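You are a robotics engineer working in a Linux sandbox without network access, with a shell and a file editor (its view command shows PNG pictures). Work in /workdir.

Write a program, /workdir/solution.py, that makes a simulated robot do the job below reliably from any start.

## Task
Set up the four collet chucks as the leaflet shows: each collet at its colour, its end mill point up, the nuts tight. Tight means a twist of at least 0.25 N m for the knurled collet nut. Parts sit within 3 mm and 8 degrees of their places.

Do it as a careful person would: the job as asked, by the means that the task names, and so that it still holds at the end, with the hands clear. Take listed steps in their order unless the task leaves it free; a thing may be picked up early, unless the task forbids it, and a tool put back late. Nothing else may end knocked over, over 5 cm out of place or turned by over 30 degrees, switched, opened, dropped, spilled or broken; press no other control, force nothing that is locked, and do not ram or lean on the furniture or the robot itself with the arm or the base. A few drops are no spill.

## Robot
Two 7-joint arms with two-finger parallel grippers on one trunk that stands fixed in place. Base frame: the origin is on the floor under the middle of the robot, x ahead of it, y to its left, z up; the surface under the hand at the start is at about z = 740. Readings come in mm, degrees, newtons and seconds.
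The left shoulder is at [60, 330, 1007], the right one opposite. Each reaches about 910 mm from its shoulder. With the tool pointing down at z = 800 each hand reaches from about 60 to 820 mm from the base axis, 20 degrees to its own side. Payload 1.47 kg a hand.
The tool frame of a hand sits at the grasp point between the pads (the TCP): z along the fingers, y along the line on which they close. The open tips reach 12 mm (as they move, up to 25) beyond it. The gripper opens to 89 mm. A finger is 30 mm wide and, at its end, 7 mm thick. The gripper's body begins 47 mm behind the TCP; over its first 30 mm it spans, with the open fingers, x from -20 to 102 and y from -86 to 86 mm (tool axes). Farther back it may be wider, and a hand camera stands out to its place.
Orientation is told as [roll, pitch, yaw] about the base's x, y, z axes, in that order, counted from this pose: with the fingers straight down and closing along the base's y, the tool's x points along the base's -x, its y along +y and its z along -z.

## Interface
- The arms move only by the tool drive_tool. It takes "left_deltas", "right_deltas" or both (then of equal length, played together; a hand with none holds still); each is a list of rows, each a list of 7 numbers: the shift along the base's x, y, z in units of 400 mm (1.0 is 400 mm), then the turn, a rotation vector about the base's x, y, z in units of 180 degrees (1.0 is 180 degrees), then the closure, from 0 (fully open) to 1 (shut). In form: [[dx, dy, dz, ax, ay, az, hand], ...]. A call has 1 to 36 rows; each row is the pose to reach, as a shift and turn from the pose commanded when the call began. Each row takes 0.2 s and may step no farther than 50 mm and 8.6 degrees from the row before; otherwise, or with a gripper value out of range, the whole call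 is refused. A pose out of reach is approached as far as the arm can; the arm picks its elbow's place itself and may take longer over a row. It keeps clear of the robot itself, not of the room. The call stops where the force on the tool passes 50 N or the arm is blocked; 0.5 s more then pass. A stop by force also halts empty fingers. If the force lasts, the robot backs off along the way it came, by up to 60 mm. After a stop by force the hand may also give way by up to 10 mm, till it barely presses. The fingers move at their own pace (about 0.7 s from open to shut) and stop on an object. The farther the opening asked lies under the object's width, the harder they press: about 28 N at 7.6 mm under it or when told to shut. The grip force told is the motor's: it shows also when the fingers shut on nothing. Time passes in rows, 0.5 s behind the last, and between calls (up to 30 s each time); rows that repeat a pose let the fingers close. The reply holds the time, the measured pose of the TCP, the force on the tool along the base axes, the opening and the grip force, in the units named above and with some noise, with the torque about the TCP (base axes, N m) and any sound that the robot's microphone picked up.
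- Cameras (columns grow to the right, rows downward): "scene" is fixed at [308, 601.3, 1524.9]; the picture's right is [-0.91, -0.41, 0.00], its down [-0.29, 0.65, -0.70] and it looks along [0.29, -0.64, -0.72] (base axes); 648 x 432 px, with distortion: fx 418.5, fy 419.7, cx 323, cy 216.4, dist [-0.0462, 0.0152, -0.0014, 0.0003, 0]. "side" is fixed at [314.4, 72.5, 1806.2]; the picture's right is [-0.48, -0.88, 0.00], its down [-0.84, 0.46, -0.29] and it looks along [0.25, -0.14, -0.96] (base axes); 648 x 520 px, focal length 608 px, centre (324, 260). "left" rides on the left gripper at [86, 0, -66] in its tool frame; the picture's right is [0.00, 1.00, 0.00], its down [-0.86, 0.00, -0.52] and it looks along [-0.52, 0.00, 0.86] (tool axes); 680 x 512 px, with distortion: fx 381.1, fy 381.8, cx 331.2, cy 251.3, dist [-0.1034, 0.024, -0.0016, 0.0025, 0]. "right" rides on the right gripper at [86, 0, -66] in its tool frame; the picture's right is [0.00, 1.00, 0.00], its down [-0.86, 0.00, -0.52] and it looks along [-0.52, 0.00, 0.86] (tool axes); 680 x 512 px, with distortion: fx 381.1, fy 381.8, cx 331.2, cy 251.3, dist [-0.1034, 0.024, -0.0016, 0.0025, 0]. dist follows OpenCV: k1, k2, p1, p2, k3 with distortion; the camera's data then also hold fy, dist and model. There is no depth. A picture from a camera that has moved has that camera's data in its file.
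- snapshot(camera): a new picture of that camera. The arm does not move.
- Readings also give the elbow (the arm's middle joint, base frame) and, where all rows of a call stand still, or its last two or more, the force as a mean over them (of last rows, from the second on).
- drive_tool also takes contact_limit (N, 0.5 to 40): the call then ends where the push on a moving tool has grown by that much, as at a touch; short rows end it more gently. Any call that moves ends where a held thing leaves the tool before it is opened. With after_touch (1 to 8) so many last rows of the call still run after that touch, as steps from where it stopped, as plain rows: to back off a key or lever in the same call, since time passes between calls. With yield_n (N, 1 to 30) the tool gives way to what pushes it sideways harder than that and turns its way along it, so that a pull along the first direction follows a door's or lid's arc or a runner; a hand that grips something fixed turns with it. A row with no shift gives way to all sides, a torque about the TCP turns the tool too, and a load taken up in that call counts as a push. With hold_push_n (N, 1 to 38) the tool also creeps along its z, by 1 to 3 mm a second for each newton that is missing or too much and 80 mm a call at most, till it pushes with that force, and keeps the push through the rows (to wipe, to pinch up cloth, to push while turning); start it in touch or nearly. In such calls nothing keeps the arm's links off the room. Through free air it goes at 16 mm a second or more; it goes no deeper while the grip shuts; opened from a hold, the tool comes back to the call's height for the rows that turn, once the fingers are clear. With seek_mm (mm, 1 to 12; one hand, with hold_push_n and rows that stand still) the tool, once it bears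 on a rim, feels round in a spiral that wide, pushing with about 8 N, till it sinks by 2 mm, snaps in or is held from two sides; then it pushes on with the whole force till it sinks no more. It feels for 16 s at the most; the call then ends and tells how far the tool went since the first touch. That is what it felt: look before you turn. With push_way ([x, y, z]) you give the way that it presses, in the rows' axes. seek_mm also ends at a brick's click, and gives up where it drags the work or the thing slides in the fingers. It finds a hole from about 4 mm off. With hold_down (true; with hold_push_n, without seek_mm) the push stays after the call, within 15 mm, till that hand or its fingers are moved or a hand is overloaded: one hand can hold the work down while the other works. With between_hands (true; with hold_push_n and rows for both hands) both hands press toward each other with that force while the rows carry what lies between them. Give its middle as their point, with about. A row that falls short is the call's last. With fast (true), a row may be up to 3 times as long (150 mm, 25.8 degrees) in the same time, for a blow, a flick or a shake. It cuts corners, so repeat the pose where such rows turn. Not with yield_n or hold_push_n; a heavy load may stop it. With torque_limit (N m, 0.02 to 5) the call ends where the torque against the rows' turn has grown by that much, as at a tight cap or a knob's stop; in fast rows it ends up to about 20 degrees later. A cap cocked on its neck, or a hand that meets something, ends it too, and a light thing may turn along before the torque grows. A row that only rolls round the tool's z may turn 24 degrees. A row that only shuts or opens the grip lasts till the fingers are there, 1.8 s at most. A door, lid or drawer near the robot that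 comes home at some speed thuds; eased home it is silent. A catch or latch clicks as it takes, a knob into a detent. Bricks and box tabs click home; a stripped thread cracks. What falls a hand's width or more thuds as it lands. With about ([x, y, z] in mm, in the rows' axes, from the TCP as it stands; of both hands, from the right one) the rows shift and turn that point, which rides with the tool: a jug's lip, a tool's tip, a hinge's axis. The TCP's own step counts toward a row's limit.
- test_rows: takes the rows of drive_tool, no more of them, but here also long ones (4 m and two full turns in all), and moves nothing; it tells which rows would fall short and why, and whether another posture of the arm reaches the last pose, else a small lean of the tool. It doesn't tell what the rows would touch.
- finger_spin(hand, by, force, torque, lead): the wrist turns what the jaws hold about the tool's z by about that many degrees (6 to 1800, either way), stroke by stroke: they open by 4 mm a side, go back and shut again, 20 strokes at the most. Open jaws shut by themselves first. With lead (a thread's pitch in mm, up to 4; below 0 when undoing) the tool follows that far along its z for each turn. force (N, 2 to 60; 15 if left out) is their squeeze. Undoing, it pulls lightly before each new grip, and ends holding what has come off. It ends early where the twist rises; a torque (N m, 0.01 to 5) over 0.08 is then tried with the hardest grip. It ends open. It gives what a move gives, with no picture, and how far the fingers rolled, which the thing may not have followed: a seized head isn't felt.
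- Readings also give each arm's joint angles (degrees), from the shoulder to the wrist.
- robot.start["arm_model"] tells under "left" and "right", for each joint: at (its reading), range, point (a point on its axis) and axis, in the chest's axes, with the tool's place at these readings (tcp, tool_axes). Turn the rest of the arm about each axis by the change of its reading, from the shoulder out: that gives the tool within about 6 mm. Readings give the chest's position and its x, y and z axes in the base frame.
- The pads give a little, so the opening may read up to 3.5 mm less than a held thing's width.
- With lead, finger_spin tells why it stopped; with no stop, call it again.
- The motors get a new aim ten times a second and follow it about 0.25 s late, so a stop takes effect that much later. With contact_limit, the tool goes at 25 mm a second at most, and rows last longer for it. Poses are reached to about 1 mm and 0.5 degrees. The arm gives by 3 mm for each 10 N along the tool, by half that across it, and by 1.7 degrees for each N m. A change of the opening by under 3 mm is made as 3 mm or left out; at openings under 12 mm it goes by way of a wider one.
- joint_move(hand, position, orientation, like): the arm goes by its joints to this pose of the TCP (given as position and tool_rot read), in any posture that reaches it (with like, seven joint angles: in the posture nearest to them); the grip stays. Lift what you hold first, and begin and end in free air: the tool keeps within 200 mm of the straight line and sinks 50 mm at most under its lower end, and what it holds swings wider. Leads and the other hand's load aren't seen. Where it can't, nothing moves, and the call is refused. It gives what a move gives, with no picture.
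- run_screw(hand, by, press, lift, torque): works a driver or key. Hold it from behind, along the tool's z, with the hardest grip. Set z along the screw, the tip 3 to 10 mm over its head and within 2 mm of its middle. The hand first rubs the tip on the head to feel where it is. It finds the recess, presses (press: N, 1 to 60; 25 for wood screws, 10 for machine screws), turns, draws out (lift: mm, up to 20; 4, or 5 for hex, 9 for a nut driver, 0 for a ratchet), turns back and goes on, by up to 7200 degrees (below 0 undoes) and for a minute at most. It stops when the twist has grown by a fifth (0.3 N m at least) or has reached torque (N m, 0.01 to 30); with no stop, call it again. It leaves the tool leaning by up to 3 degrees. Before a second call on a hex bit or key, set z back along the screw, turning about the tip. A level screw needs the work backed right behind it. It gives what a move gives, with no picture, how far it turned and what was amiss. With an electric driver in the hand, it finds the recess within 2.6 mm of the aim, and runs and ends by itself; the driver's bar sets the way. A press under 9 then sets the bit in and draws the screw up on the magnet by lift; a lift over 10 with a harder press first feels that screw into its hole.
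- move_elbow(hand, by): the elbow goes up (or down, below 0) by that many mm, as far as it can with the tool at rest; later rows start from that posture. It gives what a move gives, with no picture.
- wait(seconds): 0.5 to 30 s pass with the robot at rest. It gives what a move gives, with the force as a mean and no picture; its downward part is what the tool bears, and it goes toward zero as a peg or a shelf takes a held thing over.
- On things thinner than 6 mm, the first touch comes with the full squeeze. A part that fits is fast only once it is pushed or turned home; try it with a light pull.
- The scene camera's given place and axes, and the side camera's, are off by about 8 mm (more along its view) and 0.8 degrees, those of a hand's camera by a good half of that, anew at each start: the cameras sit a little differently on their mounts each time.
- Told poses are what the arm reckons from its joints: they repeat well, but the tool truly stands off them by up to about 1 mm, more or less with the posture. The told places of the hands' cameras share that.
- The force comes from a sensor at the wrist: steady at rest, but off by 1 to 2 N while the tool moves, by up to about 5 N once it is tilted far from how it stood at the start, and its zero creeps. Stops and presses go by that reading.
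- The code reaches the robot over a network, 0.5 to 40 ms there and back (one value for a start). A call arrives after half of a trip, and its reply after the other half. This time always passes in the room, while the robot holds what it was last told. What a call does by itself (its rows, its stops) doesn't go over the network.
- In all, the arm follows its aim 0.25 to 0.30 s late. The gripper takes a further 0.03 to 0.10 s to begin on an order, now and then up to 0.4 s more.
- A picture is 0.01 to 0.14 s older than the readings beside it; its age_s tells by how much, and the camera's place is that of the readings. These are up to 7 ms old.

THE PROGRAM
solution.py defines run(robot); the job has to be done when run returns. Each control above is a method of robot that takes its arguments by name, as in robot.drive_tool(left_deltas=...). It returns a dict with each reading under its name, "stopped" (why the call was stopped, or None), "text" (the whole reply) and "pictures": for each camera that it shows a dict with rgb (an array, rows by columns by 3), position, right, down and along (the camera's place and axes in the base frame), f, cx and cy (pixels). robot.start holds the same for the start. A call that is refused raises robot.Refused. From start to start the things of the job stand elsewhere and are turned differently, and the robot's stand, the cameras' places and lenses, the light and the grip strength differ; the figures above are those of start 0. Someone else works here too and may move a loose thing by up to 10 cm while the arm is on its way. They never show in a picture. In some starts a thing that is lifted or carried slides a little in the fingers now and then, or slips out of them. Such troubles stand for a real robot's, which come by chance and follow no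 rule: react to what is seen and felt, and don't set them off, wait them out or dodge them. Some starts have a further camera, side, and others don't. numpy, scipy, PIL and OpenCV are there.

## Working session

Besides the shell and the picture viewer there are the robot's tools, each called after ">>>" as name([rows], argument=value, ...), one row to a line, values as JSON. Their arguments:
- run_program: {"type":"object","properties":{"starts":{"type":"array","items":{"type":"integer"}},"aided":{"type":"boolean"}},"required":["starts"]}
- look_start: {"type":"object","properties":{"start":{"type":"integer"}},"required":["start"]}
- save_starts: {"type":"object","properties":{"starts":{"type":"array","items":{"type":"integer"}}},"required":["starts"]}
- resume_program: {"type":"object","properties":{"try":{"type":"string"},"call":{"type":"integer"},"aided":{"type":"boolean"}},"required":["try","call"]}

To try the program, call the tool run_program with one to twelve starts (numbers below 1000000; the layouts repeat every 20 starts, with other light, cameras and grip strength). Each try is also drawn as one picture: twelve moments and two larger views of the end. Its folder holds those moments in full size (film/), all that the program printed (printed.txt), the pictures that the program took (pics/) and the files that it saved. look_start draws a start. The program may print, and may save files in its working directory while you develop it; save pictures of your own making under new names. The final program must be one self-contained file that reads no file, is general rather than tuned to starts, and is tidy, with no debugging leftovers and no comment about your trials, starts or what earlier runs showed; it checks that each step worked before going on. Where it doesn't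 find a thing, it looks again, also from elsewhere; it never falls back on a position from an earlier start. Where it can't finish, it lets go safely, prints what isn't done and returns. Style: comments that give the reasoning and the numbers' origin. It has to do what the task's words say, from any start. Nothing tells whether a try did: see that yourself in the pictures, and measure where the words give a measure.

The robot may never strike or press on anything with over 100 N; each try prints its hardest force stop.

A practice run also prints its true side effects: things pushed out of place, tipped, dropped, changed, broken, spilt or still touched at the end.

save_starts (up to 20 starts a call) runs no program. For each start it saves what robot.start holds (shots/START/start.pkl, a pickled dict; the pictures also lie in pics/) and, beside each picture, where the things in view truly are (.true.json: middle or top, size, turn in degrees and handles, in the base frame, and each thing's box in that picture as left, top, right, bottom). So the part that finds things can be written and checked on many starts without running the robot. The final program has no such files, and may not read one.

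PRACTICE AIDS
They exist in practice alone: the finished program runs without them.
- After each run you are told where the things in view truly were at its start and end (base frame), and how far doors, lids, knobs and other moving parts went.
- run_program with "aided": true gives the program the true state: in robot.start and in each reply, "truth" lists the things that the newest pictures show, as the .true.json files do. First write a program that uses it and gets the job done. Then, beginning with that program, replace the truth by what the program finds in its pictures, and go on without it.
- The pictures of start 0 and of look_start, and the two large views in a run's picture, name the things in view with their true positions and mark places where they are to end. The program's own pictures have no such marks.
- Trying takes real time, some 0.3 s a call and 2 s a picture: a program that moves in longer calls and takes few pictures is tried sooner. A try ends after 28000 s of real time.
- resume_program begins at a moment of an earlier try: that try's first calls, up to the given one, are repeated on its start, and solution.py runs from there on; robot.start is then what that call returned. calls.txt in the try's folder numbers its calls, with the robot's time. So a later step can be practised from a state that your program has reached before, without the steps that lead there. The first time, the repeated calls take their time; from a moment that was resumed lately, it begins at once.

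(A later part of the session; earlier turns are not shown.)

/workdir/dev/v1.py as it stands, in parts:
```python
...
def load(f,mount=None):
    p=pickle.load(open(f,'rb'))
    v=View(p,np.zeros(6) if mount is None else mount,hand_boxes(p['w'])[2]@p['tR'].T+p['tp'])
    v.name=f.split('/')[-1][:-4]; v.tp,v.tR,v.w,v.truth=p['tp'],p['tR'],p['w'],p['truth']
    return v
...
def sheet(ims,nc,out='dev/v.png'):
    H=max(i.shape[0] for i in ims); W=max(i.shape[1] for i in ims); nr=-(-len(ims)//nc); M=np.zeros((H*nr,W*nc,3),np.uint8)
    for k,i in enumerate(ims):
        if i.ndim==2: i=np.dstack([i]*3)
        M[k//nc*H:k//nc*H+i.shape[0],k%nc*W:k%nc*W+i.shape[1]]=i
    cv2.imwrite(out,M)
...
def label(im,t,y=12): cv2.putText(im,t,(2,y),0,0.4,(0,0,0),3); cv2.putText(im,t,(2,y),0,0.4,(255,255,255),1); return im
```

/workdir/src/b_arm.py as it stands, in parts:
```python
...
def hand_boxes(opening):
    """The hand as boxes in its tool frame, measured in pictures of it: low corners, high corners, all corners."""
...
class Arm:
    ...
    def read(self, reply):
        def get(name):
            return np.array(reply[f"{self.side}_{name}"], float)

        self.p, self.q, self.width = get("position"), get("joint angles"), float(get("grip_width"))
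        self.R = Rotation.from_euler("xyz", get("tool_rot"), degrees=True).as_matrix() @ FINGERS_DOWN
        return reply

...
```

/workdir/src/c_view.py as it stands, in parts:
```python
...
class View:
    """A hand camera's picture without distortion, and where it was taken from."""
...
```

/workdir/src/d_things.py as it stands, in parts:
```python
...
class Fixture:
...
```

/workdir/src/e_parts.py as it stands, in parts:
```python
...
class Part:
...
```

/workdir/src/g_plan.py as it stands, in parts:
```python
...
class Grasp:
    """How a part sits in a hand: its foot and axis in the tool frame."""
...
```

```bash
cd /workdir && cat src/h_job.py; cat dev/tail.py; cat dev/mk.sh
```

```text
# ---------------------------------------------------------------- the job

TIGHT = 0.5            # N m, twice what the task asks
THREAD_PITCH = 1.5
NUT_ON_THREAD = 854.0  # the foot of a nut that is set on and not yet turned
# The push (N) at which a part counts as touching; the sensor errs by up to 2 N on the move.
TOUCH = {"chuck": 6.0, "collet": 4.0, "mill": 3.0, "nut": 4.0}


class Job:
    def __init__(self, robot):
        self.robot, self.bench = robot, Bench()
        self.arms = [Arm(robot, "left"), Arm(robot, "right")]
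        self.parked, self.calibrated, self.tight = set(), set(), set()

    # ------------------------------------------------------------ getting about

    def go(self, arm, stance, opening=None):
        """Bring the hand to where it comes in for a stance, with the other arm out of the way."""
        for other in self.arms:
            if other is not arm and other not in self.parked:
                self.park(other)
        self.travel(arm, stance, opening)

    def travel(self, arm, stance, opening=None):
        self.parked.discard(arm)
        for _ in range(3):
            start, postures, end = next(Room(self.bench).routes(arm, stance), (None, None, None))
            if not start:
                break
            if np.linalg.norm(start.above - arm.p) > 5:
                arm.move(start.above)
            try:
                for q in postures:
                    arm.swing(q)
            except self.robot.Refused:
                stance = stance._replace(q=next(itertools.islice(arm.postures(stance.above, stance.R), 1, None), stance.q))
                continue
            if np.linalg.norm(end.above - stance.above) > 5 or opening not in (None, arm.opening):
                arm.move(stance.above, stance.R, opening)
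            return
        raise Trouble(f"the {arm.side} arm finds no clear way")

    def park(self, arm):
        """High up in front of its own shoulder."""
        p = arm.shoulder * [0, 1, 0] + [330, 0, 1070]
        poses = [Stance(0, p + inward * arm.sense * LEFT, tool_axes(180), p + inward * arm.sense * LEFT) for inward in (0, 50)]
        self.travel(arm, Room(self.bench).best_stance(arm, poses))
        self.parked.add(arm)

    def shoot(self, arm):
        picture = self.robot.snapshot(camera=arm.side)["pictures"][arm.side]
        return View(picture, arm.mount, hand_boxes(round(arm.width))[2] @ arm.R.T + arm.p)

    def look(self, arm, sights):
        """Views of (target, distance, side, slant) sights; a side counts from the direction away from the shoulder."""
        views = []
        for target, distance, side, slant in sights:
            stance = Room(self.bench).lookout(arm, target, distance, bearing(target - arm.shoulder) + side, slant)
            if stance:
                self.go(arm, stance, None if arm.grasp else FULL_OPENING)
                views.append(self.shoot(arm))
        return views

    def nearest_arm(self, point):
        return min(self.arms, key=lambda arm: np.linalg.norm(arm.shoulder - point))

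    # ------------------------------------------------------------ finding things

    def sweep(self, slant=0):
        """Views of the whole bench from 320 mm, each arm taking its own half."""
        places = ((450, 50), (640, 60), (650, 240), (650, 420), (600, 540), (450, 420), (450, 230))
        return [view for arm in sorted(self.arms, key=lambda arm: arm in self.parked)
                for view in self.look(arm, [(np.array([x, -arm.sense * y, TABLE]), 320, 0, slant) for x, y in places])]

    def calibrate(self, arm):
        """Find how the arm's camera sits on its mount, from the block's edges as seen from five sides."""
        offset = self.bench.fixtures["block"].place([0, 0, 0]) - arm.shoulder
        target = at_height(arm.shoulder + offset * min(1, 620 / np.linalg.norm(flat(offset))), FIXTURES["block"][2])
        views = self.look(arm, [(target, distance, side, slant) for distance, side, slant in
                                ((230, -120, 26), (230, -60, 0), (260, 0, 30), (230, 60, 0), (230, 120, 26))])
        self.bench.locate("block", views)
        self.bench.veil(views)
        if self.bench.fixtures["block"].calibrate(views) < 0.5:
            arm.mount[:] = 0
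            raise Trouble(f"the block's edges aren't clear to the {arm.side} camera")
        self.bench.follow_block()
        self.calibrated.add(arm)

    def survey(self, slant=0):
        """Look over the whole bench, and find the fixtures and the loose parts."""
        bench, views = self.bench, self.sweep(slant)
        if not bench.mat.any():
            bench.measure(views)
        for name in FIXTURES:
            bench.locate(name, views)
        if "block" not in bench.fixtures:
            raise Trouble("the setting block isn't in view")
        if len(self.calibrated) < len(self.arms):
            for arm in sorted(self.arms, key=lambda arm: arm in self.parked):
                self.calibrate(arm)
            for name in FIXTURES:
                bench.locate(name, views)
        if "tray" in bench.fixtures and sum(part.shape.kind == "mill" for part in bench.fitted()) < 4:
            # From straight above, a standing end mill is a mere dot.
            middle = bench.fixtures["tray"].place([0, 0, 15])
            views += self.look(self.nearest_arm(middle), [(middle, 230, side, 30) for side in (-70, 70, 180)])
        bench.take_stock(views)

    def inspect(self, part):
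        """Find out from three sides how a stray part lies, and whether it is there at all."""
        bench, spot = self.bench, part.middle()
        views = self.look(self.nearest_arm(spot), [(spot, 190, side, 28) for side in (-110, 0, 110)])
        bench.parts.remove(part)
        known = list(bench.parts)
        bench.take_stock(views, near=spot)
        found = [new for new in bench.parts if new not in known and new.score > 0.42]
        for new in found:
            new.sure = True
        bench.parts = known + found
        if not any(new.name == part.name for new in found):
            bench.ghosts.append(part)

    # ------------------------------------------------------------ the block

    def block_reach(self):
        block = self.bench.fixtures["block"]
        return max(np.linalg.norm(flat(block.socket(end) - arm.shoulder)) for end in (0, 3) for arm in self.arms)

    def bring_block(self):
        """The chucks are on the left and the rest on the right, so the block has to stand where both arms reach it."""
        for _ in range(4):
            if self.block_reach() < COMFORT + 20:
                return
            room = Room(self.bench)
            holds = ((goal, [(stance.cost, arm, stance) for arm in self.arms for stance in [room.block_hold(arm, goal)] if stance])
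                     for limit in (COMFORT, COMFORT + 18) for goal in room.block_goals(self.arms, limit)[:6])
            goal, choices = next(((goal, choices) for goal, choices in holds if choices), (None, None))
            if not choices:
                return
            self.drag(*min(choices, key=lambda choice: choice[0])[1:], goal)

    def drag(self, arm, stance, goal):
        block = self.bench.fixtures["block"]
        self.go(arm, stance, FULL_OPENING)
        self.check(block, [self.shoot(arm)])
        arm.move(stance.p + 45 * UP)
        self.close_on(arm, stance.p, 2 * block.width)
        start = arm.p
        held = block.local(start)
        length = np.linalg.norm(block.place(held, goal) - start) + 2 * abs(goal[2] - block.pose[2])
        arm.drive(dragged(block, arm.aim_p, arm.aim_R, goal, 2 + int(length / 6)))
        # The arm gives under the drag, so it is asked for the rest once more, and then relaxed before it lets go.
        arm.drive(arm.line(arm.aim_p + flat(block.place(held, goal) - arm.p), step=6))
        arm.drive(arm.line(arm.p, arm.R))
        block.pose = goal
        self.bench.follow_block()
        arm.move(opening=FULL_OPENING)
        arm.move(arm.aim_p + 90 * UP)
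        for each in sorted(self.arms, key=lambda each: each is not arm):
            self.calibrate(each)

    def check(self, fixture, views, others=()):
        """Make sure that a fixture still stands where it did. False if the views can't tell."""
        self.bench.veil(views, others)
        share = self.bench.track(fixture, views)
        if share == 0:
            raise Trouble(f"the {fixture.name} isn't where it was")
        return share is not None

    # ------------------------------------------------------------ taking a part

    def plan(self, part, socket):
        """The best arm, stance and grasp to take a part: such that it can be fitted to the socket,
        or, with no socket given, such that it can be set down on the bench in a better way."""
        room, best, endings = Room(self.bench, part), None, {}

        def ending(arm, grasp):
            key = (arm, *np.round(grasp.foot / 3), round(10 * grasp.axis[0]), round(10 * grasp.axis[2]), grasp.opening)
            if key not in endings:
                endings[key] = room.best_stance(arm, room.set_downs(arm, grasp) if socket is None else room.fittings(grasp, socket))
            return endings[key]

        for lean in sorted(range(-165, 181, 15) if socket is None else range(-90, 91, 15), key=abs):
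            # Fingers along the axis hold best, and the camera sees more from the head's side.
            penalty = (0.02 if socket is None else 0.12) * abs(lean) + 2 * (lean < 0)
            if best and penalty > best[0]:
                continue
            options = room.grasps(part, lean)
            grasps = {id(stance.p): grasp for stance, grasp in options}
            for arm in self.arms:
                stance = room.best_stance(arm, [stance for stance, _ in options], lambda stance, _: ending(arm, grasps[id(stance.p)]))
                if stance:
                    grasp = grasps[id(stance.p)]
                    cost = penalty + stance.cost + ending(arm, grasp).cost
                    if not best or cost < best[0]:
                        best = (cost, arm, stance, grasp)
        return best and best[1:]

    def close_on(self, arm, p, width, grounded=False):
        """Come down to p and shut the jaws on something of this width; grounded, with the tips just off the bench."""
        came_from = arm.aim_p
        touched = arm.feel(p - 4 * UP * grounded, 3.5)
        if np.linalg.norm(arm.p - p) < 4:
            if touched:
                arm.move(arm.p + 0.6 * UP)
            arm.grip(0)
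            # The pads give a little, but the end mills differ by only 2 mm.
            if -(0.9 if width < 15 else 3.5) < arm.width - width < (0.9 if width < 15 else 1.5):
                return
        found = f"found {arm.width:.1f} mm in place of {width:.1f}" if arm.opening == 0 else "met something on its way in"
        if arm.opening == 0:
            arm.grip(min(max(width, arm.width) + 12, FULL_OPENING))
        arm.move(came_from)
        raise Trouble(f"the {arm.side} hand {found}")

    def take(self, arm, stance, grasp):
        bench, part = self.bench, grasp.part
        self.go(arm, stance, grasp.opening)
        # A last look: someone may have moved the part, and the arm's small errors show from here.
        views, planned, holder = [self.shoot(arm)], part.foot, bench.holder(part)
        if holder:
            self.check(holder, views)
        bench.veil(views)
        # One view doesn't show where an end mill is along its length.
        directions = [unit(flat(stance.R[:, 1]))] if part.shape.kind == "mill" else [AHEAD, LEFT]
        if bench.slide(part, views, 4.5, directions) < 0.24:
            raise Trouble(f"the {part.name} isn't where it was")
        shift = part.foot - planned
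        arm.move(stance.above + shift, stance.R)
        grounded = Room(bench).hand_floor_gap(stance.p, stance.R, grasp.width) < 2
        self.close_on(arm, stance.p + shift, grasp.width, grounded)
        grasp.note(part, arm.p, arm.R)
        bench.parts.remove(part)
        arm.grasp = grasp
        out = bench.way_out(part)
        if out.any():
            arm.move(arm.aim_p + out + 2 * UP, step=8)
        arm.move(arm.aim_p + (30 + (HOLE_DEPTH.get((holder.name, part.shape.kind), 0) if holder else 0)) * UP, step=12)
        if abs(arm.width - grasp.width) > 4:
            arm.grasp = None
            raise Trouble(f"the {part.name} didn't stay in the {arm.side} hand")

    def check_hold(self, arm, view):
        """A part may have slid or swung between the pads."""
        view.hide_behind([])
        part = arm.grasp.carried(arm.p, arm.R)
        across, closing, along = arm.R.T
        pads = arm.p + along * (tip_reach(arm.grasp.width) - 10)
        part.fit([view], (5, 3, 2), np.array([[*across / 4, 0, 0, 0], [*UP, 0, 0, 0], [0, 0, 0, *closing]]), pads)
        arm.grasp.note(part, arm.p, arm.R)

    def let_go(self, arm):
        """Open the jaws round a part that rests on something, and draw the hand up. Gives the part."""
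        part = arm.grasp.carried(arm.p, arm.R)
        opening, arm.grasp = arm.grasp.opening, None
        arm.grip(opening)
        arm.move(arm.aim_p + 50 * UP)
        return part

    def set_down(self, arm):
        """Leave what the hand holds on a free spot of the bench."""
        room = Room(self.bench)
        stance = room.best_stance(arm, room.set_downs(arm, arm.grasp))
        if not stance:
            raise Trouble(f"there is no place to set the {arm.grasp.part.name} down")
        self.go(arm, stance)
        arm.feel(stance.p - 12 * UP, TOUCH[arm.grasp.part.shape.kind])
        self.bench.parts.append(self.let_go(arm))

    # ------------------------------------------------------------ fitting a part

    def proud(self, arm):
        """How far the held part stands over its seat."""
        return arm.grasp.carried(arm.p, arm.R).foot[2] - SEATS[arm.grasp.part.shape.kind]

    def lower(self, arm, socket, stance):
        """Line the held part up over its socket and lower it till it touches. True if it went in."""
        bench, block, kind = self.bench, self.bench.fixtures["block"], arm.grasp.part.shape.kind
        view = self.shoot(arm)
        self.check_hold(arm, view)
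        if not self.check(block, [view], [arm.grasp.carried(arm.p, arm.R)]):
            self.check(block, self.look(arm, [(block.socket(socket), 260, 0, 20)]), [arm.grasp.carried(arm.p, arm.R)])
            self.go(arm, stance)
        p, R = arm.grasp.pose(bench.seat(kind, socket), UP, stance.R[:, 1])
        above = p + stance.above - stance.p
        arm.move(above, R)
        arm.feel(p - 3 * UP, TOUCH[kind])
        if self.proud(arm) > self.guided(kind):   # on a rim: feel round for the hole
            arm.drive([(arm.aim_p, arm.aim_R)] * 3, hold_push_n=5, seek_mm=4, push_way=[0, 0, -1])
        if self.proud(arm) < self.guided(kind):
            return True
        arm.move(at_height(arm.aim_p, above[2]))
        return False

    @staticmethod
    def guided(kind):
        return SLACK[kind] + 1

    def find_keys(self, arm):
        """A chuck that rests on the keys is turned under a light push till its slots drop over them."""
        sense = -np.sign(arm.q[6] or 1) * np.sign(arm.forward(arm.q)[3][6, 2])   # the way the wrist has most room
        for _ in range(2):
            arm.drive(arm.line(R=turn(UP * sense * 93) @ arm.aim_R, angle=2.6), hold_push_n=5, torque_limit=0.25)
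            if self.proud(arm) < 4:
                break
        # Ease off the key's flank, so that it can sink all the way.
        arm.drive(arm.line(R=turn(UP * sense * -2) @ arm.aim_R, angle=0.7) + [(arm.aim_p, turn(UP * sense * -2) @ arm.aim_R)] * 3, hold_push_n=6)

    def height_seen(self, arm, part, socket):
        """How far over its seat the part is seen to stand in the socket, from where the hand is; None if it isn't there."""
        bench, views = self.bench, [self.shoot(arm)]
        if arm.R[2, 2] > -0.7:
            views = self.look(arm, [(bench.seat("collet", socket), 170, 0, 35)])
        part.foot, part.axis = bench.seat(part.shape.kind, socket) + 4.5 * UP, UP
        self.check(bench.fixtures["block"], views, [part])
        bench.veil(views)
        part.foot = bench.seat(part.shape.kind, socket) + 4.5 * UP
        if bench.slide(part, views, 7.5, [UP]) < 0.18:
            return None
        return part.foot[2] - SEATS[part.shape.kind]

    def put_in(self, arm, socket):
        bench, room, kind = self.bench, Room(self.bench), arm.grasp.part.shape.kind
        stance = room.best_stance(arm, room.fittings(arm.grasp, socket))
        if not stance:
            raise Trouble(f"the {arm.side} arm can't bring the {kind} to its socket")
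        self.go(arm, stance)
        if not any(self.lower(arm, socket, stance) for _ in range(3)):
            raise Trouble(f"the {kind} doesn't go into the {COLOURS[socket]} socket")
        if kind == "chuck" and arm.grasp.lean() < 8 and self.proud(arm) > 2:
            self.find_keys(arm)
        part = self.let_go(arm)
        bench.parts.append(part)
        height = self.height_seen(arm, part, socket)
        if height is None:
            raise Trouble(f"the {kind} isn't seen in the {COLOURS[socket]} socket")
        part.sure = True
        if height < 3 + (NUT_ON_THREAD - SEATS["nut"]) * (kind == "nut"):
            part.socket, part.foot = socket, bench.seat(kind, socket)

    def tighten(self, socket):
        """Run a nut down its thread until the wrist feels the twist."""
        bench, block = self.bench, self.bench.fixtures["block"]
        nut = next(part for part in bench.fitted(socket) if part.name == "nut")
        hold, room, stances = nut.shape.holds[0], Room(bench, nut), []
        opening = hold.width + 16
        for angle in range(0, 360, 15):
            p, R = at_height(block.socket(socket), NUT_ON_THREAD + hold.lowest + tip_reach(hold.width)), tool_axes(block.pose[2] + angle)
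            # The strokes roll the hand to and fro, past the neighbours.
            gap = min(room.way_gap(p, turn(UP * roll) @ R, UP, opening) for roll in range(-60, 61, 20))
            stances.append(Stance(max(10 - gap, 0), p, R, p + 50 * UP))
        choices = [(stance.cost + 3 * (arm in self.parked), arm, stance) for arm in self.arms
                   for stance in [room.best_stance(arm, stances, lambda _, q: abs(q[6]) < 110)] if stance]
        if not choices:
            raise Trouble(f"no arm reaches the {COLOURS[socket]} nut")
        _, arm, stance = min(choices, key=lambda choice: choice[0])
        self.go(arm, stance, opening)
        self.check(block, [self.shoot(arm)])
        p = at_height(block.socket(socket), stance.p[2])
        arm.move(p + 45 * UP, stance.R)
        self.close_on(arm, p, hold.width)
        stop = None
        for _ in range(4):   # the thread takes some 1250 degrees, and one call gives about 1000
            stop = arm.spin(by=1800, force=25, torque=TIGHT, lead=THREAD_PITCH)["stopped"]
            if stop:
                break
        sunk = p[2] - arm.p[2]
        arm.move(arm.aim_p + 50 * UP)
        if not (stop and "torque asked" in stop):
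            raise Trouble(f"the {COLOURS[socket]} nut didn't come tight: {stop}")
        self.tight.add(socket)
        return sunk

    # ------------------------------------------------------------ the steps

    def has(self, kind, socket):
        return any(part.shape.kind == kind for part in self.bench.fitted(socket))

    def advance(self, kind, socket):
        """Take one step toward having a part of this kind fitted in the socket."""
        bench, name = self.bench, part_name(kind, socket)
        if self.has(kind, socket):
            self.tighten(socket)
            return
        # One that already stands in this socket comes first, then those that are easy to take.
        loose = sorted((part for part in bench.parts if part.name == name and part.socket is None),
                       key=lambda part: (np.linalg.norm(flat(part.foot - bench.seat(kind, socket))) > 15, not part.sure, -part.axis[2]))
        if not loose:
            raise Trouble(f"no {name} is in view")
        for part in loose:
            if not part.sure:
                self.inspect(part)
                return
            plan = self.plan(part, socket)
            if plan:
                self.take(*plan)
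                self.put_in(plan[0], socket)
                return
        for part in loose:
            plan = self.plan(part, None)
            if plan:
                self.take(*plan)
                self.set_down(plan[0])
                return
        raise Trouble(f"no hand gets at the {name}")

    def regroup(self, slant):
        """Start afresh from what can be seen, with empty hands."""
        for arm in self.arms:
            if arm.grasp:
                self.set_down(arm)
        self.survey(slant)
        self.bring_block()

    def run(self):
        steps = [(kind, socket) for kind in KINDS for socket in range(4)]
        troubles, stale = Counter(), True
        while steps and troubles[steps[0]] < 12:
            kind, socket = steps[0]
            try:
                if stale:
                    self.regroup(slant=0 if troubles[steps[0]] < 4 else 25)
                    stale = False
                self.advance(kind, socket)
                troubles[steps[0]] += 0.5
            except (Trouble, self.robot.Refused) as trouble:
                print(f"{part_name(kind, socket)} for the {COLOURS[socket]} socket: {trouble}; looking again")
                troubles[steps[0]] += 2
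                stale = True
            if self.has(kind, socket) and (kind != "nut" or socket in self.tight):
                steps.pop(0)
        for arm in self.arms:
            self.park(arm)
        print("Not done: " + ", ".join(f"{kind} at {COLOURS[socket]}" for kind, socket in steps) if steps else "All four chucks are set up.")


def run(robot):
    Job(robot).run()


# ================= development logging
import pickle, time, traceback, os
np.set_printoptions(precision=1, suppress=True, linewidth=220)
cv2.setNumThreads(1)
_LOG = open('log.txt', 'w'); _S = dict(depth=0, n=0, calls=0, clock=0, truth=[], t0=time.time(), job=None)
_NM = {'collet chuck':'chuck','knurled collet nut':'nut','six millimetre end mill':'red mill','eight millimetre end mill':'yellow mill','ten millimetre end mill':'green mill','twelve millimetre end mill':'blue mill'}
def log(*a): print(f"{_S['calls']:4d} {_S['clock']:6.1f} " + ' ' * _S['depth'], *a, file=_LOG, flush=True)
def _tilt(p): return round(math.degrees(math.acos(np.clip(p.axis[2], -1, 1))))
def _true(p):
    t = [t for t in _S['truth'] if _NM.get(t['name'], t['name']) == p.name]
    if not t: return ''
    t = min(t, key=lambda t: np.linalg.norm(p.middle() - t['centre'])); return f" err{p.middle() - t['centre']} T{t['tilt']}"
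def _fmt(x):
    if isinstance(x, Part): return f"<{x.name} {x.middle()} t{_tilt(x)} s{x.score:.2f}{'!' * x.sure}>"
    if isinstance(x, Arm): return x.side
    if isinstance(x, Stance): return f"[c{x.cost:.1f} {x.p} z{(x.R[:,2]*10).round().astype(int)} q{None if x.q is None else x.q.round().astype(int)}]"
    if isinstance(x, Grasp): return f"G({x.part.name} foot{x.foot} ax{x.axis*57.3} o{x.opening})"
    if isinstance(x, Fixture): return f"{x.name}{x.pose}"
    if isinstance(x, View): return f"v{x.n}"
    if isinstance(x, (list, tuple)): return '(' + ' '.join(_fmt(y) for y in x[:5]) + ')'
    if isinstance(x, float): return f"{x:.2f}"
    return str(x)
def _wrap(cls, name, before=True, extra=None):
    f = getattr(cls, name)
    def g(self, *a, **k):
        if before: log(name, *map(_fmt, a))
        _S['depth'] += 1; t = time.process_time()
        try: r = f(self, *a, **k)
        finally: _S['depth'] -= 1
        t = time.process_time() - t
        if r is not None or extra or not before: log(' =' if before else name + ' =', _fmt(r), extra(self, *a) if extra else '', f'cpu{t:.1f}' if t > 1 else '')
        return r
    setattr(cls, name, g)
for _n in ('survey', 'inspect', 'drag', 'take', 'set_down', 'put_in', 'lower', 'plan', 'park', 'tighten'): _wrap(Job, _n)
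_wrap(Job, 'advance')
_wrap(Job, 'calibrate', extra=lambda s, a: f"{a.mount} {_fmt(s.bench.fixtures['block'])} true{[(t['centre'],t['yaw']) for t in _S['truth'] if 'block' in t['name']]}")
_wrap(Job, 'check_hold', False, lambda s, a, v: _fmt(a.grasp) + _true(a.grasp.carried(a.p, a.R)))
_wrap(Job, 'find_keys', False, lambda s, a: f"proud {s.proud(a):.1f} q{a.q.round()}")
_wrap(Job, 'close_on', False, lambda s, a, p, *_: f"w{a.width} off{a.p - p}")
_wrap(Job, 'height_seen', False, lambda s, a, p, k: f"mark {_S.get('mark'):.2f}" + _true(p))
_wrap(Job, 'let_go', False)
_wrap(Bench, 'track', False, lambda s, f, v: _fmt(f))
_wrap(Bench, 'locate', False, lambda s, n, v: _fmt(s.fixtures.get(n)))
_wrap(Fixture, 'calibrate', False)
_wrap(Bench, 'measure', False, lambda s, v: f"{s.low} {s.high}")
_wrap(Bench, 'take_stock', False, lambda s, *a: ' '.join(_fmt(p) for p in s.parts if not p.sure) + f" | weakest {min([p.score for p in s.parts if p.sure and p.socket is None] or [9]):.2f} missing {dict(s.missing())}")
_slide = Bench.slide
def _sl(self, part, views, reach, *a):
    f = part.foot; r = _slide(self, part, views, reach, *a); _S['mark'] = r
    if reach == 4.5: log('confirm', f'{r:.2f}', part.foot - f, _true(part))
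    return r
Bench.slide = _sl
_shoot = Job.shoot
class _Spy:
    def __init__(s, r): s.r = r; s.start = r.start; s.Refused = r.Refused
    def __getattr__(s, n):
        def f(**k):
            try: r = getattr(s.r, n)(**k)
            except s.Refused as e: _S['calls'] += 1; log('REFUSED', n, str(e)[:300], k if n == 'joint_move' else ''); raise
            _S['calls'] += 1; _S['clock'] = r.get('clock', _S['clock'])
            if n == 'snapshot': _S['pic'] = r['pictures'][k['camera']]; _S['truth'] = r.get('truth') or []; return r
            h = k.get('hand') or ('left' if 'left_deltas' in k else 'right'); q = np.array(r[h + '_joint angles'])
            opts = {a: b for a, b in k.items() if a in ('contact_limit', 'hold_push_n', 'seek_mm', 'torque_limit', 'by')}
            if n == 'joint_move' and np.abs(q - k['like']).max() > 4: log('posture off', (q - k['like']).round(), np.array(k['like']).round())
            if r['stopped'] or 'hold_push_n' in k or n == 'finger_spin':
                log(n, opts, r[h + '_position'], 'F', r[h + '_force'], 'M', r[h + '_moment'], 'w', r[h + '_grip_width'], str(r['stopped'])[-110:], r.get('fingers rolled', ''), q.round() if n == 'finger_spin' else '')
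            if 'sound' in r['text'].lower(): log('SOUND', [l for l in r['text'].split('\n') if 'sound' in l.lower()])
            return r
        return f
def _sh(self, arm):
    v = _shoot(self, arm); v.n = _S['n']; _S['n'] += 1; pic = dict(_S['pic']); rgb = pic.pop('rgb')
    cv2.imwrite(f'v{v.n:03d}.png', np.asarray(rgb)[:, :, ::-1]); b = self.bench
    pic.update(tp=arm.p, tR=arm.R, w=arm.width, truth=_S['truth'], side=arm.side, q=arm.q, mount=arm.mount.copy(), calls=_S['calls'],
               grasp=arm.grasp and (arm.grasp.part.name, arm.grasp.foot, arm.grasp.axis, arm.grasp.width, arm.grasp.opening),
               fixtures={n: f.pose for n, f in b.fixtures.items()}, parts=[(p.name, p.foot, p.axis, p.score, p.sure, p.socket) for p in b.parts])
    pickle.dump(pic, open(f'v{v.n:03d}.pk', 'wb'))
    if b.mat.any() and not os.path.exists('bench.pk'): pickle.dump((b.low, b.high, b.mat, b.leaflet), open('bench.pk', 'wb'))
    return v
Job.shoot = _sh
_print = print
def print(*a, **k):
    if 'file' not in k: log('PRINT', *a)
    _print(*a, **k)
def run(robot):
    pickle.dump({k: v for k, v in robot.start.items() if k != 'pictures'}, open('start.pk', 'wb'))
    try: Job(_Spy(robot)).run()
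    except Exception: log(traceback.format_exc()); raise
    finally:
        import resource
        log('END real', round(time.time() - _S['t0']), 'cpu', round(time.process_time()), 'MB', resource.getrusage(0).ru_maxrss // 1000, 'pictures', _S['n'])
#!/bin/bash
cd /workdir; cat src/[a-h]_*.py "$@" > solution.py; python3 -m py_compile solution.py
```

```bash
cd /workdir && dev/mk.sh dev/tail.py && cat dev/ex26.py && cat dev/v1.py && ls runs && free -m
```

```text
exec(open('dev/v1.py').read())
class Rb: pass
M=pickle.load(open('dev/cal.pk','rb'))
d=sys.argv[1]; r=Rb(); r.start=pickle.load(open(f'shots/0/start.pkl','rb')); J=Job(r); B=J.bench
V,fx=scene(d,'so'); B.fixtures={f.name:f for f in fx}; B.measure(V); B.take_stock(V)
t=time.time(); room=Room(B); print('reach',J.block_reach()); G=room.block_goals(J.arms,COMFORT); print(B.fixtures['block'].pose,G[:3],time.time()-t)
if G:
    for a in J.arms: s=room.block_hold(a,G[0]); print(a.side,s and (s.cost,s.p,s.q),time.time()-t)
    B.fixtures['block'].pose=G[0]
for kind in KINDS:
    for k in range(4):
        p=next(p for p in B.parts if p.name==part_name(kind,k) and p.socket is None); t=time.time(); pl=J.plan(p,k); how='direct'
        if not pl: pl=J.plan(p,None); how='regrasp'
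        if pl:
            a,s,g=pl; t1=time.time(); rt=next(Room(B).routes(a,s),None)
            print(p.name,p.middle().round(),p.axis[2].round(1),how,a.side,round(s.cost,1),s.q.round(),'lean',round(g.lean()),g.foot,g.opening,'t',round(t1-t,1),round(time.time()-t1,1),rt and (rt[0].cost,len(rt[1]),round(rt[2].cost)))
        else: print(p.name,p.middle(),'NO PLAN',time.time()-t)
        p.socket=k; p.foot=B.seat(kind,k); p.axis=UP
import sys,pickle,glob,time,os
for f in ('a_head','b_arm','c_view','d_things','e_parts','f_bench','g_plan','h_job'):
    if os.path.exists(f'/workdir/src/{f}.py'): exec(compile(open(f'/workdir/src/{f}.py').read(),f,'exec'))
np.set_printoptions(precision=2,suppress=True,linewidth=200)
def load(f,mount=None):
    p=pickle.load(open(f,'rb'))
    v=View(p,np.zeros(6) if mount is None else mount,hand_boxes(p['w'])[2]@p['tR'].T+p['tp'])
    v.name=f.split('/')[-1][:-4]; v.tp,v.tR,v.w,v.truth=p['tp'],p['tR'],p['w'],p['truth']
    return v
def rgb(v,g=0.75): return (255*(np.clip(np.exp(v.logs/79+2.4)-12,0,255)/255)**g).astype(np.uint8)[:,:,::-1].copy()
def sheet(ims,nc,out='dev/v.png'):
    H=max(i.shape[0] for i in ims); W=max(i.shape[1] for i in ims); nr=-(-len(ims)//nc); M=np.zeros((H*nr,W*nc,3),np.uint8)
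    for k,i in enumerate(ims):
        if i.ndim==2: i=np.dstack([i]*3)
        M[k//nc*H:k//nc*H+i.shape[0],k%nc*W:k%nc*W+i.shape[1]]=i
    cv2.imwrite(out,M)
NAMES={'collet chuck':'chuck','knurled collet nut':'nut','six millimetre end mill':'red mill','eight millimetre end mill':'yellow mill','ten millimetre end mill':'green mill','twelve millimetre end mill':'blue mill'}
def nm(t): return NAMES.get(t['name'],t['name'])
def scene(d,tags):
    M=pickle.load(open('dev/cal.pk','rb'))[d]; fx=[Fixture(n,M[n]) for n in('block','tray','rack')]
    V=[load(f,M[f.split('/')[-1].split('_')[0]]) for f in sorted(glob.glob(f'{d}/*_[{tags}][0-9]*.pkl'))]
    for v in V: v.hide_behind([f.corners() for f in fx])
    return V,fx
def crop(v,p,size=190,draw=True):
    c=p.middle(); dist=np.linalg.norm(v.pose()[0]-c); r=(p.shape.length/2+14)*381/dist*(1.2 if p.shape.kind=='nut' else 1); u=v.project(c); k=size/2/r
    im=cv2.warpAffine(rgb(v),np.array([[k,0,size/2-u[0]*k],[0,k,size/2-u[1]*k]]),(size,size),flags=cv2.INTER_CUBIC)
    if draw:
        a,f=p.shape.facing(v,p.foot,p.axis); P=p.foot+p.shape.edges[a][:,:3]@f
        for q in (v.project(P[v.shows(P)])-u)*k+size/2: cv2.circle(im,(int(round(q[0])),int(round(q[1]))),1,(0,255,255),-1)
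    return im
def label(im,t,y=12): cv2.putText(im,t,(2,y),0,0.4,(0,0,0),3); cv2.putText(im,t,(2,y),0,0.4,(255,255,255),1); return im
002_start16
003_start16
004_start16
005_start19
006_start19
007_start16
008_start16
009_start16
010_start16
011_start0
011_start12
011_start18
011_start4
012_start0
013_start21
013_start24
013_start27
013_start31
013_start34
013_start42
013_start53
013_start66
013_start75
013_start97
               total        used        free      shared  buff/cache   available
Mem:            3984         347        3547          13         310        3637
Swap:              0           0           0
```

>>> run_program(starts=[1,3], aided=true)

```text
start 1: the program crashed; ended at 423 s after 227 calls; force stops 0; side effects: none; picture: runs/014_start1/film.png
truly, at the start (base frame, mm): setting block middle [577.0, 85.0, 774.0], turned -62.0 degrees; collet chuck middle [580.0, 410.0, 808.0], turned 90.0 degrees; red collet middle [644.0, -190.0, 763.0], turned 90.0 degrees; six millimetre end mill middle [704.0, -257.0, 774.0], turned 90.0 degrees; collet chuck middle [511.0, 335.0, 792.0], turned -80.0 degrees; yellow collet middle [629.0, -408.0, 757.0], turned -39.0 degrees; eight millimetre end mill middle [703.0, -121.0, 777.0], turned 90.0 degrees; collet chuck middle [660.0, 410.0, 808.0], turned -180.0 degrees; green collet middle [643.0, -122.0, 763.0], turned 90.0 degrees; ten millimetre end mill middle [705.0, -325.0, 782.0], turned 90.0 degrees; collet chuck middle [660.0, 330.0, 808.0], turned 90.0 degrees; blue collet middle [644.0, -258.0, 763.0], turned 90.0 degrees; twelve millimetre end mill middle [704.0, -189.0, 787.0], turned 90.0 degrees; knurled collet nut middle [577.0, -122.0, 767.0], turned 90.0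 degrees; knurled collet nut middle [578.0, -190.0, 767.0], turned 90.0 degrees; knurled collet nut middle [503.0, -231.0, 751.0], turned 149.0 degrees
truly, at the end (base frame, mm): setting block middle [577.0, 85.0, 774.0], turned -62.0 degrees; collet chuck middle [580.0, 410.0, 808.0], turned 90.0 degrees; red collet middle [644.0, -190.0, 763.0], turned 90.0 degrees; six millimetre end mill middle [704.0, -257.0, 774.0], turned 90.0 degrees; collet chuck middle [511.0, 335.0, 792.0], turned -80.0 degrees; yellow collet middle [629.0, -408.0, 757.0], turned -39.0 degrees; eight millimetre end mill middle [703.0, -121.0, 777.0], turned 90.0 degrees; collet chuck middle [660.0, 410.0, 808.0], turned -180.0 degrees; green collet middle [643.0, -122.0, 763.0], turned 90.0 degrees; ten millimetre end mill middle [705.0, -325.0, 782.0], turned 90.0 degrees; collet chuck middle [660.0, 330.0, 808.0], turned 90.0 degrees; blue collet middle [644.0, -258.0, 763.0], turned 90.0 degrees; twelve millimetre end mill middle [704.0, -189.0, 787.0], turned 90.0 degrees; knurled collet nut middle [577.0, -122.0, 767.0], turned 90.0 degrees; knurled collet nut middle [578.0, -190.0, 767.0], turned 90.0 degrees; knurled collet nut middle [503.0, -231.0, 751.0], turned 149.0 degrees
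chuck for the red socket: the right arm finds no clear way; looking again
chuck for the red socket: the right arm finds no clear way; looking again
chuck for the red socket: the right arm finds no clear way; looking again
chuck for the red socket: the right arm finds no clear way; looking again
chuck for the red socket: the right arm finds no clear way; looking again
chuck for the red socket: the right arm finds no clear way; looking again
Traceback (most recent call last):
  File "solution.py", line 1820, in run
    try: Job(_Spy(robot)).run()
         ~~~~~~~~~~~~~~~~~~~~^^
  File "solution.py", line 1727, in run
    self.park(arm)
    ~~~~~~~~~^^^^^
  File "solution.py", line 1762, in g
    try: r = f(self, *a, **k)
             ~^^^^^^^^^^^^^^^
  File "solution.py", line 1341, in park
    self.travel(arm, Room(self.bench).best_stance(arm, poses))
    ~~~~~~~~~~~^^^^^^^^^^^^^^^^^^^^^^^^^^^^^^^^^^^^^^^^^^^^^^^
  File "solution.py", line 1335, in travel
    raise Trouble(f"the {arm.side} arm finds no clear way")
<run_path>.Trouble: the right arm finds no clear way

start 3: the program crashed; ended at 64 s after 54 calls; force stops 0; side effects: none; picture: runs/014_start3/film.png
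truly, at the start (base frame, mm): setting block middle [609.0, 77.0, 774.0], turned -27.0 degrees; collet chuck middle [562.0, 413.0, 808.0], turned 99.0 degrees; red collet middle [644.0, -190.0, 763.0], turned 91.0 degrees; six millimetre end mill middle [705.0, -257.0, 774.0], turned 91.0 degrees; collet chuck middle [512.0, 304.0, 792.0], turned 25.0 degrees; yellow collet middle [666.0, -453.0, 757.0], turned -61.0 degrees; eight millimetre end mill middle [703.0, -121.0, 777.0], turned 91.0 degrees; collet chuck middle [641.0, 425.0, 808.0], turned -171.0 degrees; green collet middle [643.0, -122.0, 763.0], turned 91.0 degrees; ten millimetre end mill middle [706.0, -325.0, 782.0], turned 91.0 degrees; collet chuck middle [653.0, 346.0, 808.0], turned 99.0 degrees; blue collet middle [645.0, -258.0, 763.0], turned 91.0 degrees; twelve millimetre end mill middle [704.0, -189.0, 787.0], turned 91.0 degrees; knurled collet nut middle [577.0, -122.0, 767.0], turned 91.0 degrees; knurled collet nut middle [578.0, -190.0, 767.0], turned 91.0 degrees; knurled collet nut middle [523.0, -294.0, 751.0], turned 167.0 degrees
truly, at the end (base frame, mm): setting block middle [609.0, 77.0, 774.0], turned -27.0 degrees; collet chuck middle [562.0, 413.0, 808.0], turned 99.0 degrees; red collet middle [644.0, -190.0, 763.0], turned 91.0 degrees; six millimetre end mill middle [705.0, -257.0, 774.0], turned 91.0 degrees; collet chuck middle [512.0, 304.0, 792.0], turned 25.0 degrees; yellow collet middle [666.0, -453.0, 757.0], turned -61.0 degrees; eight millimetre end mill middle [703.0, -121.0, 777.0], turned 91.0 degrees; collet chuck middle [641.0, 425.0, 808.0], turned -171.0 degrees; green collet middle [643.0, -122.0, 763.0], turned 91.0 degrees; ten millimetre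 end mill middle [706.0, -325.0, 782.0], turned 91.0 degrees; collet chuck middle [653.0, 346.0, 808.0], turned 99.0 degrees; blue collet middle [645.0, -258.0, 763.0], turned 91.0 degrees; twelve millimetre end mill middle [704.0, -189.0, 787.0], turned 91.0 degrees; knurled collet nut middle [577.0, -122.0, 767.0], turned 91.0 degrees; knurled collet nut middle [578.0, -190.0, 767.0], turned 91.0 degrees; knurled collet nut middle [523.0, -294.0, 751.0], turned 167.0 degrees
chuck for the red socket: the right arm finds no clear way; looking again
chuck for the red socket: the right arm finds no clear way; looking again
Traceback (most recent call last):
  File "solution.py", line 1820, in run
    try: Job(_Spy(robot)).run()
         ~~~~~~~~~~~~~~~~~~~~^^
  File "solution.py", line 1716, in run
    self.regroup(slant=0 if troubles[steps[0]] < 4 else 25)
    ~~~~~~~~~~~~^^^^^^^^^^^^^^^^^^^^^^^^^^^^^^^^^^^^^^^^^^^
  File "solution.py", line 1706, in regroup
    self.survey(slant)
    ~~~~~~~~~~~^^^^^^^
  File "solution.py", line 1762, in g
    try: r = f(self, *a, **k)
             ~^^^^^^^^^^^^^^^
  File "solution.py", line 1394, in survey
    self.calibrate(arm)
    ~~~~~~~~~~~~~~^^^^^
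  File "solution.py", line 1762, in g
    try: r = f(self, *a, **k)
             ~^^^^^^^^^^^^^^^
  File "solution.py", line 1375, in calibrate
    self.bench.locate("block", views)
    ~~~~~~~~~~~~~~~~~^^^^^^^^^^^^^^^^
  File "solution.py", line 1762, in g
    try: r = f(self, *a, **k)
             ~^^^^^^^^^^^^^^^
  File "solution.py", line 792, in locate
    guesses = [guess for guess in (self.fixtures.get(name), find_fixture(name, views)) if guess]
                                                            ~~~~~~~~~~~~^^^^^^^^^^^^^
  File "solution.py", line 499, in find_fixture
    score += weight * layers[colour][i:i + score.shape[0], j:j + score.shape[1]]
ValueError: operands could not be broadcast together with shapes (190,360) (84,59) (190,360)
```

```bash
cd /workdir && head -70 runs/014_start1/log.txt | cut -c1-260; echo; head -40 runs/014_start3/log.txt | cut -c1-260; ls runs/014_start3
```

```text
   0    0.0  survey 0
   0    0.0   park right
  10   17.8   posture off [ 9. -0. -9. -0.  0. -0.  0.] [  9.   1.   0. 131.  -0.  18.   0.]
  19   26.4   park left
  21   29.2  PRINT chuck for the red socket: the right arm finds no clear way; looking again
  21   29.2  survey 0
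  21   29.2  PRINT chuck for the red socket: the right arm finds no clear way; looking again
  21   29.2  survey 25
  39   49.0   park right
  57   68.5   measure = None [ 256. -516.] [864. 708.] 
  57   68.5   locate = 0.32 block[579.2  78.6 297.7] 
  57   68.5   locate = 0.63 tray[ 640.9 -225.4   90.3] 
  57   68.5   locate = 0.18 rack[628.9 368.9  86.7] 
  57   68.5   calibrate left
  59   72.6    posture off [-7. -0.  7.  0.  0. -0. -0.] [ 34.  -2.   2. 109. -29.  74.  51.]
  60   74.4    posture off [-4.  0.  4. -0. -0.  0.  0.] [ 56.   4.   0. 101. -58.  82. 103.]
  62   76.6    locate = 0.70 block[585.6  88.5 297.5] 
  62   76.6    calibrate = 0.93  
  62   76.6    = None [ 0.8 -1.8  1.3 -0.7  0.  -0. ] block[585.1  87.3 297.5] true[([577.0, 85.0, 774.0], -62.0)] 
  62   76.6   calibrate right
  62   76.6    park left
  68   87.2    posture off [-5.  0.  5. -0. -0. -0. -0.] [ 27.   5.   0. 133.  99.  30. -96.]
  84  108.3    locate = 0.78 block[576.4  84.1 297.4] 
  84  108.3    calibrate = 0.93  
  84  108.3    = None [-1.5 -3.2 -2.  -0.5  0.1 -0.2] block[576.9  85.4 297.7] true[([577.0, 85.0, 774.0], -62.0)] cpu1.6
  84  108.3   locate = 0.35 block[577.   85.1 297.7] 
  84  108.3   locate = 0.79 tray[ 641.9 -224.3   90.4] 
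  84  108.3   locate = 0.19 rack[628.8 369.3  88. ] 
  86  112.8   posture off [ 8. -0. -8.  0.  1. -0. -1.] [ 28.   3.   0. 105. -37.  59.  67.]
  94  126.9   take_stock = None <yellow collet [ 629.1 -407.9  757. ] t0 s0.86> <nut [ 503.3 -231.1  751. ] t0 s0.85> <nut [ 525.  -388.6  751. ] t0 s0.84> <chuck [512.3 334.6 792. ] t180 s0.49> | weakest 0.38 missing {} cpu6.6
  94  126.9  advance chuck 0
  94  126.9   plan <chuck [587.  413.5 808. ] t0 s0.42!> 0
  94  126.9   plan <chuck [666.9 324.5 808. ] t0 s0.40!> 0
  94  126.9   plan <chuck [668.6 411.  808. ] t0 s0.38!> 0
  94  126.9   inspect <chuck [512.3 334.6 792. ] t180 s0.49>
  94  126.9    park right
  94  126.9  PRINT chuck for the red socket: the right arm finds no clear way; looking again
  94  126.9  survey 25
  97  163.0   posture off [ 6. -0. -6.  0.  0. -0. -0.] [ 33.   0.   0. 108.   4.  62.  -3.]
 100  166.0   posture off [ 4.  0. -4. -0.  0.  0. -0.] [ 27.   4.  -3. 121.  35.  40. -48.]
 101  167.8   posture off [ 8.  0. -8. -0.  0.  1. -0.] [ 15.   5.   0. 125.  65.  31. -92.]
 114  181.4   posture off [-6.  0.  6. -0.  1.  0. -1.] [ 14.  -6.   0. 127.  -0.  53.   0.]
 115  181.4   park right
 129  200.9   locate = 0.63 block[576.9  84.9 297.7] 
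 129  200.9   locate = 0.86 tray[ 641.8 -224.1   90.4] 
 129  200.9   locate = 0.49 rack[628.2 372.6  90. ] 
 129  200.9   park left
 138  216.4   take_stock = None <yellow collet [ 629.3 -408.   757. ] t0 s0.87> <nut [ 503.2 -231.   751. ] t0 s0.86> <nut [ 525.2 -388.6  751. ] t0 s0.81> <chuck [515.8 333.3 788.5] t2 s0.62> | weakest 0.42 missing {} cpu7.3
 138  216.4  advance chuck 0
 138  216.4   plan <chuck [585.4 409.1 808. ] t0 s0.46!> 0
 138  216.4   plan <chuck [667.5 413.3 808. ] t0 s0.43!> 0
 138  216.4   plan <chuck [667.6 330.  808. ] t0 s0.42!> 0
 138  216.4   inspect <chuck [515.8 333.3 788.5] t2 s0.62>
 138  216.4    park right
 138  216.4  PRINT chuck for the red socket: the right arm finds no clear way; looking again
 138  216.4  survey 25
 141  253.1   posture off [ 10.  -0. -10.   0.   0.  -0.  -0.] [ 33.   0.   0. 108.   4.  62.  -3.]
 144  256.9   posture off [ 6.  0. -6. -0.  0.  0.  0.] [ 28.   3.  -5. 121.  33.  41. -46.]
 145  258.6   posture off [ 13.   0. -14.  -0.   0.   1.  -0.] [ 14.   3.   0. 124.  60.  32. -87.]
 158  273.9   posture off [-6.  0.  6. -0.  1.  0. -1.] [ 14.  -6.   0. 127.  -0.  53.   0.]
 159  273.9   park right
 173  290.6   locate = 0.62 block[576.9  85.1 297.7] 
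 173  290.6   locate = 0.86 tray[ 641.9 -224.    90.4] 
 173  290.6   locate = 0.47 rack[628.6 372.1  89.9] 
 173  290.6   park left
 182  306.0   take_stock = None <yellow collet [ 629.1 -407.9  757. ] t0 s0.87> <nut [ 503.3 -230.8  751. ] t0 s0.85> <nut [ 525.  -388.4  751. ] t0 s0.83> <chuck [515.8 333.2 788.6] t1 s0.62> | weakest 0.43 missing {} cpu6.7
 182  306.0  advance chuck 0
 182  306.0   plan <chuck [668.2 410.3 808. ] t0 s0.50!> 0
 182  306.0   plan <chuck [585.7 408.3 808. ] t0 s0.46!> 0
 182  306.0   plan <chuck [667.1 332.3 808. ] t0 s0.43!> 0

   0    0.0  survey 0
   0    0.0   park right
   7   13.3   posture off [ 10.  -0. -10.   0.   0.  -0.   0.] [  9.   1.   0. 130.  -0.  18.   0.]
  16   21.8   park left
  18   24.6  PRINT chuck for the red socket: the right arm finds no clear way; looking again
  18   24.6  survey 0
  18   24.6  PRINT chuck for the red socket: the right arm finds no clear way; looking again
  18   24.6  survey 25
  36   45.5   park right
  53   64.2   posture off [-5. -0.  4.  0.  1. -0. -1.] [ 14.  -6.   0. 127.  -0.  53.   0.]
  54   64.2   measure = None [ 248. -524.] [880. 704.] 
  54   64.2   locate = 0.37 block[615.1  77.3 333.2] 
  54   64.2   locate = 0.33 tray[ 640.3 -228.    89.1] 
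  54   64.2   locate = 0.30 rack[613.2 385.7  98.2] 
  54   64.2   calibrate left
  54   64.2  Traceback (most recent call last):
  File "solution.py", line 1820, in run
    try: Job(_Spy(robot)).run()
         ~~~~~~~~~~~~~~~~~~~~^^
  File "solution.py", line 1716, in run
    self.regroup(slant=0 if troubles[steps[0]] < 4 else 25)
    ~~~~~~~~~~~~^^^^^^^^^^^^^^^^^^^^^^^^^^^^^^^^^^^^^^^^^^^
  File "solution.py", line 1706, in regroup
    self.survey(slant)
    ~~~~~~~~~~~^^^^^^^
  File "solution.py", line 1762, in g
    try: r = f(self, *a, **k)
             ~^^^^^^^^^^^^^^^
  File "solution.py", line 1394, in survey
    self.calibrate(arm)
    ~~~~~~~~~~~~~~^^^^^
  File "solution.py", line 1762, in g
    try: r = f(self, *a, **k)
             ~^^^^^^^^^^^^^^^
  File "solution.py", line 1375, in calibrate
    self.bench.locate("block", views)
    ~~~~~~~~~~~~~~~~~^^^^^^^^^^^^^^^^
  File "solution.py", line 1762, in g
    try: r = f(self, *a, **k)
             ~^^^^^^^^^^^^^^^
calls.txt
film
film.png
log.txt
pics
printed.txt
solution.py
start.pk
v000.pk
v000.png
v001.pk
v001.png
v002.pk
v002.png
v003.pk
v003.png
v004.pk
v004.png
v005.pk
v005.png
v006.pk
v006.png
v007.pk
v007.png
v008.pk
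v008.png
v009.pk
v009.png
v010.pk
v010.png
v011.pk
v011.png
v012.pk
v012.png
v013.pk
v013.png
v014.pk
v014.png
v015.pk
v015.png
v016.pk
v016.png
v017.pk
v017.png
v018.pk
v018.png
v019.pk
v019.png
v020.pk
v020.png
```

```bash
cd /workdir && head -64 runs/014_start1/calls.txt | cut -c1-200; cat > dev/rp.py <<'EOF'
exec(open('/workdir/dev/v1.py').read())
class Rb: pass
def state(d,n):
    """Job as it was at picture n of a try"""
    r=Rb(); r.start=pickle.load(open(f'{d}/start.pk','rb')); J=Job(r); B=J.bench
    p=pickle.load(open(f'{d}/v{n:03d}.pk','rb'))
    if os.path.exists(f'{d}/bench.pk') and p['fixtures']: B.low,B.high,B.mat,B.leaflet=pickle.load(open(f'{d}/bench.pk','rb'))
    B.fixtures={k:Fixture(k,v) for k,v in p['fixtures'].items()}
    for name,foot,axis,score,sure,socket in p['parts']:
        q=Part(name,B.shapes[name],foot,axis); q.score,q.sure,q.socket=score,sure,socket; B.parts.append(q)
    a=J.arms[p['side']=='right']; a.p,a.R,a.q,a.width=p['tp'],p['tR'],p['q'],p['w']; a.aim_p,a.aim_R=a.p,a.R; a.mount[:]=p['mount']
    if p['grasp']:
        name,foot,axis,w,o=p['grasp']; a.grasp=Grasp(Part(name,B.shapes[name],foot,axis),foot,axis,w,o)
    return J,B,a,p
def view(d,n,mount=None):
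    p=pickle.load(open(f'{d}/v{n:03d}.pk','rb')); p['rgb']=cv2.imread(f'{d}/v{n:03d}.png')[:,:,::-1]
    v=View(p,p['mount'] if mount is None else mount,hand_boxes(round(p['w']))[2]@p['tR'].T+p['tp']); v.n=n; v.truth=p['truth']; v.side=p['side']; return v
def pics(d,ns,nc=4,s=0.5):
    sheet([label(cv2.resize(cv2.imread(f'{d}/v{n:03d}.png'),None,fx=s,fy=s,interpolation=cv2.INTER_AREA),str(n)) for n in ns],nc)
EOF
python3 -c "
exec(open('dev/rp.py').read())
pics('runs/014_start1',range(0,30),6,0.4)"
```

```text
1 3.7 s drive_tool
2 6.0 s joint_move
3 8.4 s joint_move
4 9.8 s drive_tool
5 12.0 s joint_move
6 14.2 s joint_move
7 14.3 s snapshot
8 15.9 s joint_move
9 15.9 s snapshot
10 17.8 s joint_move
11 17.9 s snapshot
12 20.7 s joint_move
13 20.7 s snapshot
14 22.5 s joint_move
15 22.5 s snapshot
16 24.3 s joint_move
17 24.3 s snapshot
18 26.4 s joint_move
19 26.4 s snapshot
20 27.9 s joint_move
21 29.2 s joint_move
22 31.2 s drive_tool
23 32.7 s joint_move
24 34.0 s joint_move
25 34.0 s snapshot
26 35.4 s joint_move
27 36.7 s joint_move
28 36.7 s snapshot
29 38.8 s joint_move
30 38.8 s snapshot
31 40.5 s joint_move
32 40.5 s snapshot
33 43.4 s joint_move
34 43.5 s snapshot
35 45.4 s drive_tool
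36 47.0 s joint_move
37 47.0 s snapshot
38 49.0 s joint_move
39 49.0 s snapshot
40 50.5 s joint_move
41 51.8 s joint_move
42 53.9 s joint_move
43 53.9 s snapshot
44 55.4 s joint_move
45 56.9 s joint_move
46 56.9 s snapshot
47 58.1 s joint_move
48 58.2 s snapshot
49 60.7 s joint_move
50 60.7 s snapshot
51 63.0 s joint_move
52 63.0 s snapshot
53 64.9 s drive_tool
54 66.5 s joint_move
55 66.6 s snapshot
56 68.5 s joint_move
57 68.5 s snapshot
58 70.8 s drive_tool
59 72.6 s joint_move
60 74.4 s joint_move
61 76.6 s drive_tool
62 76.6 s snapshot
63 78.6 s drive_tool
64 80.3 s joint_move
```

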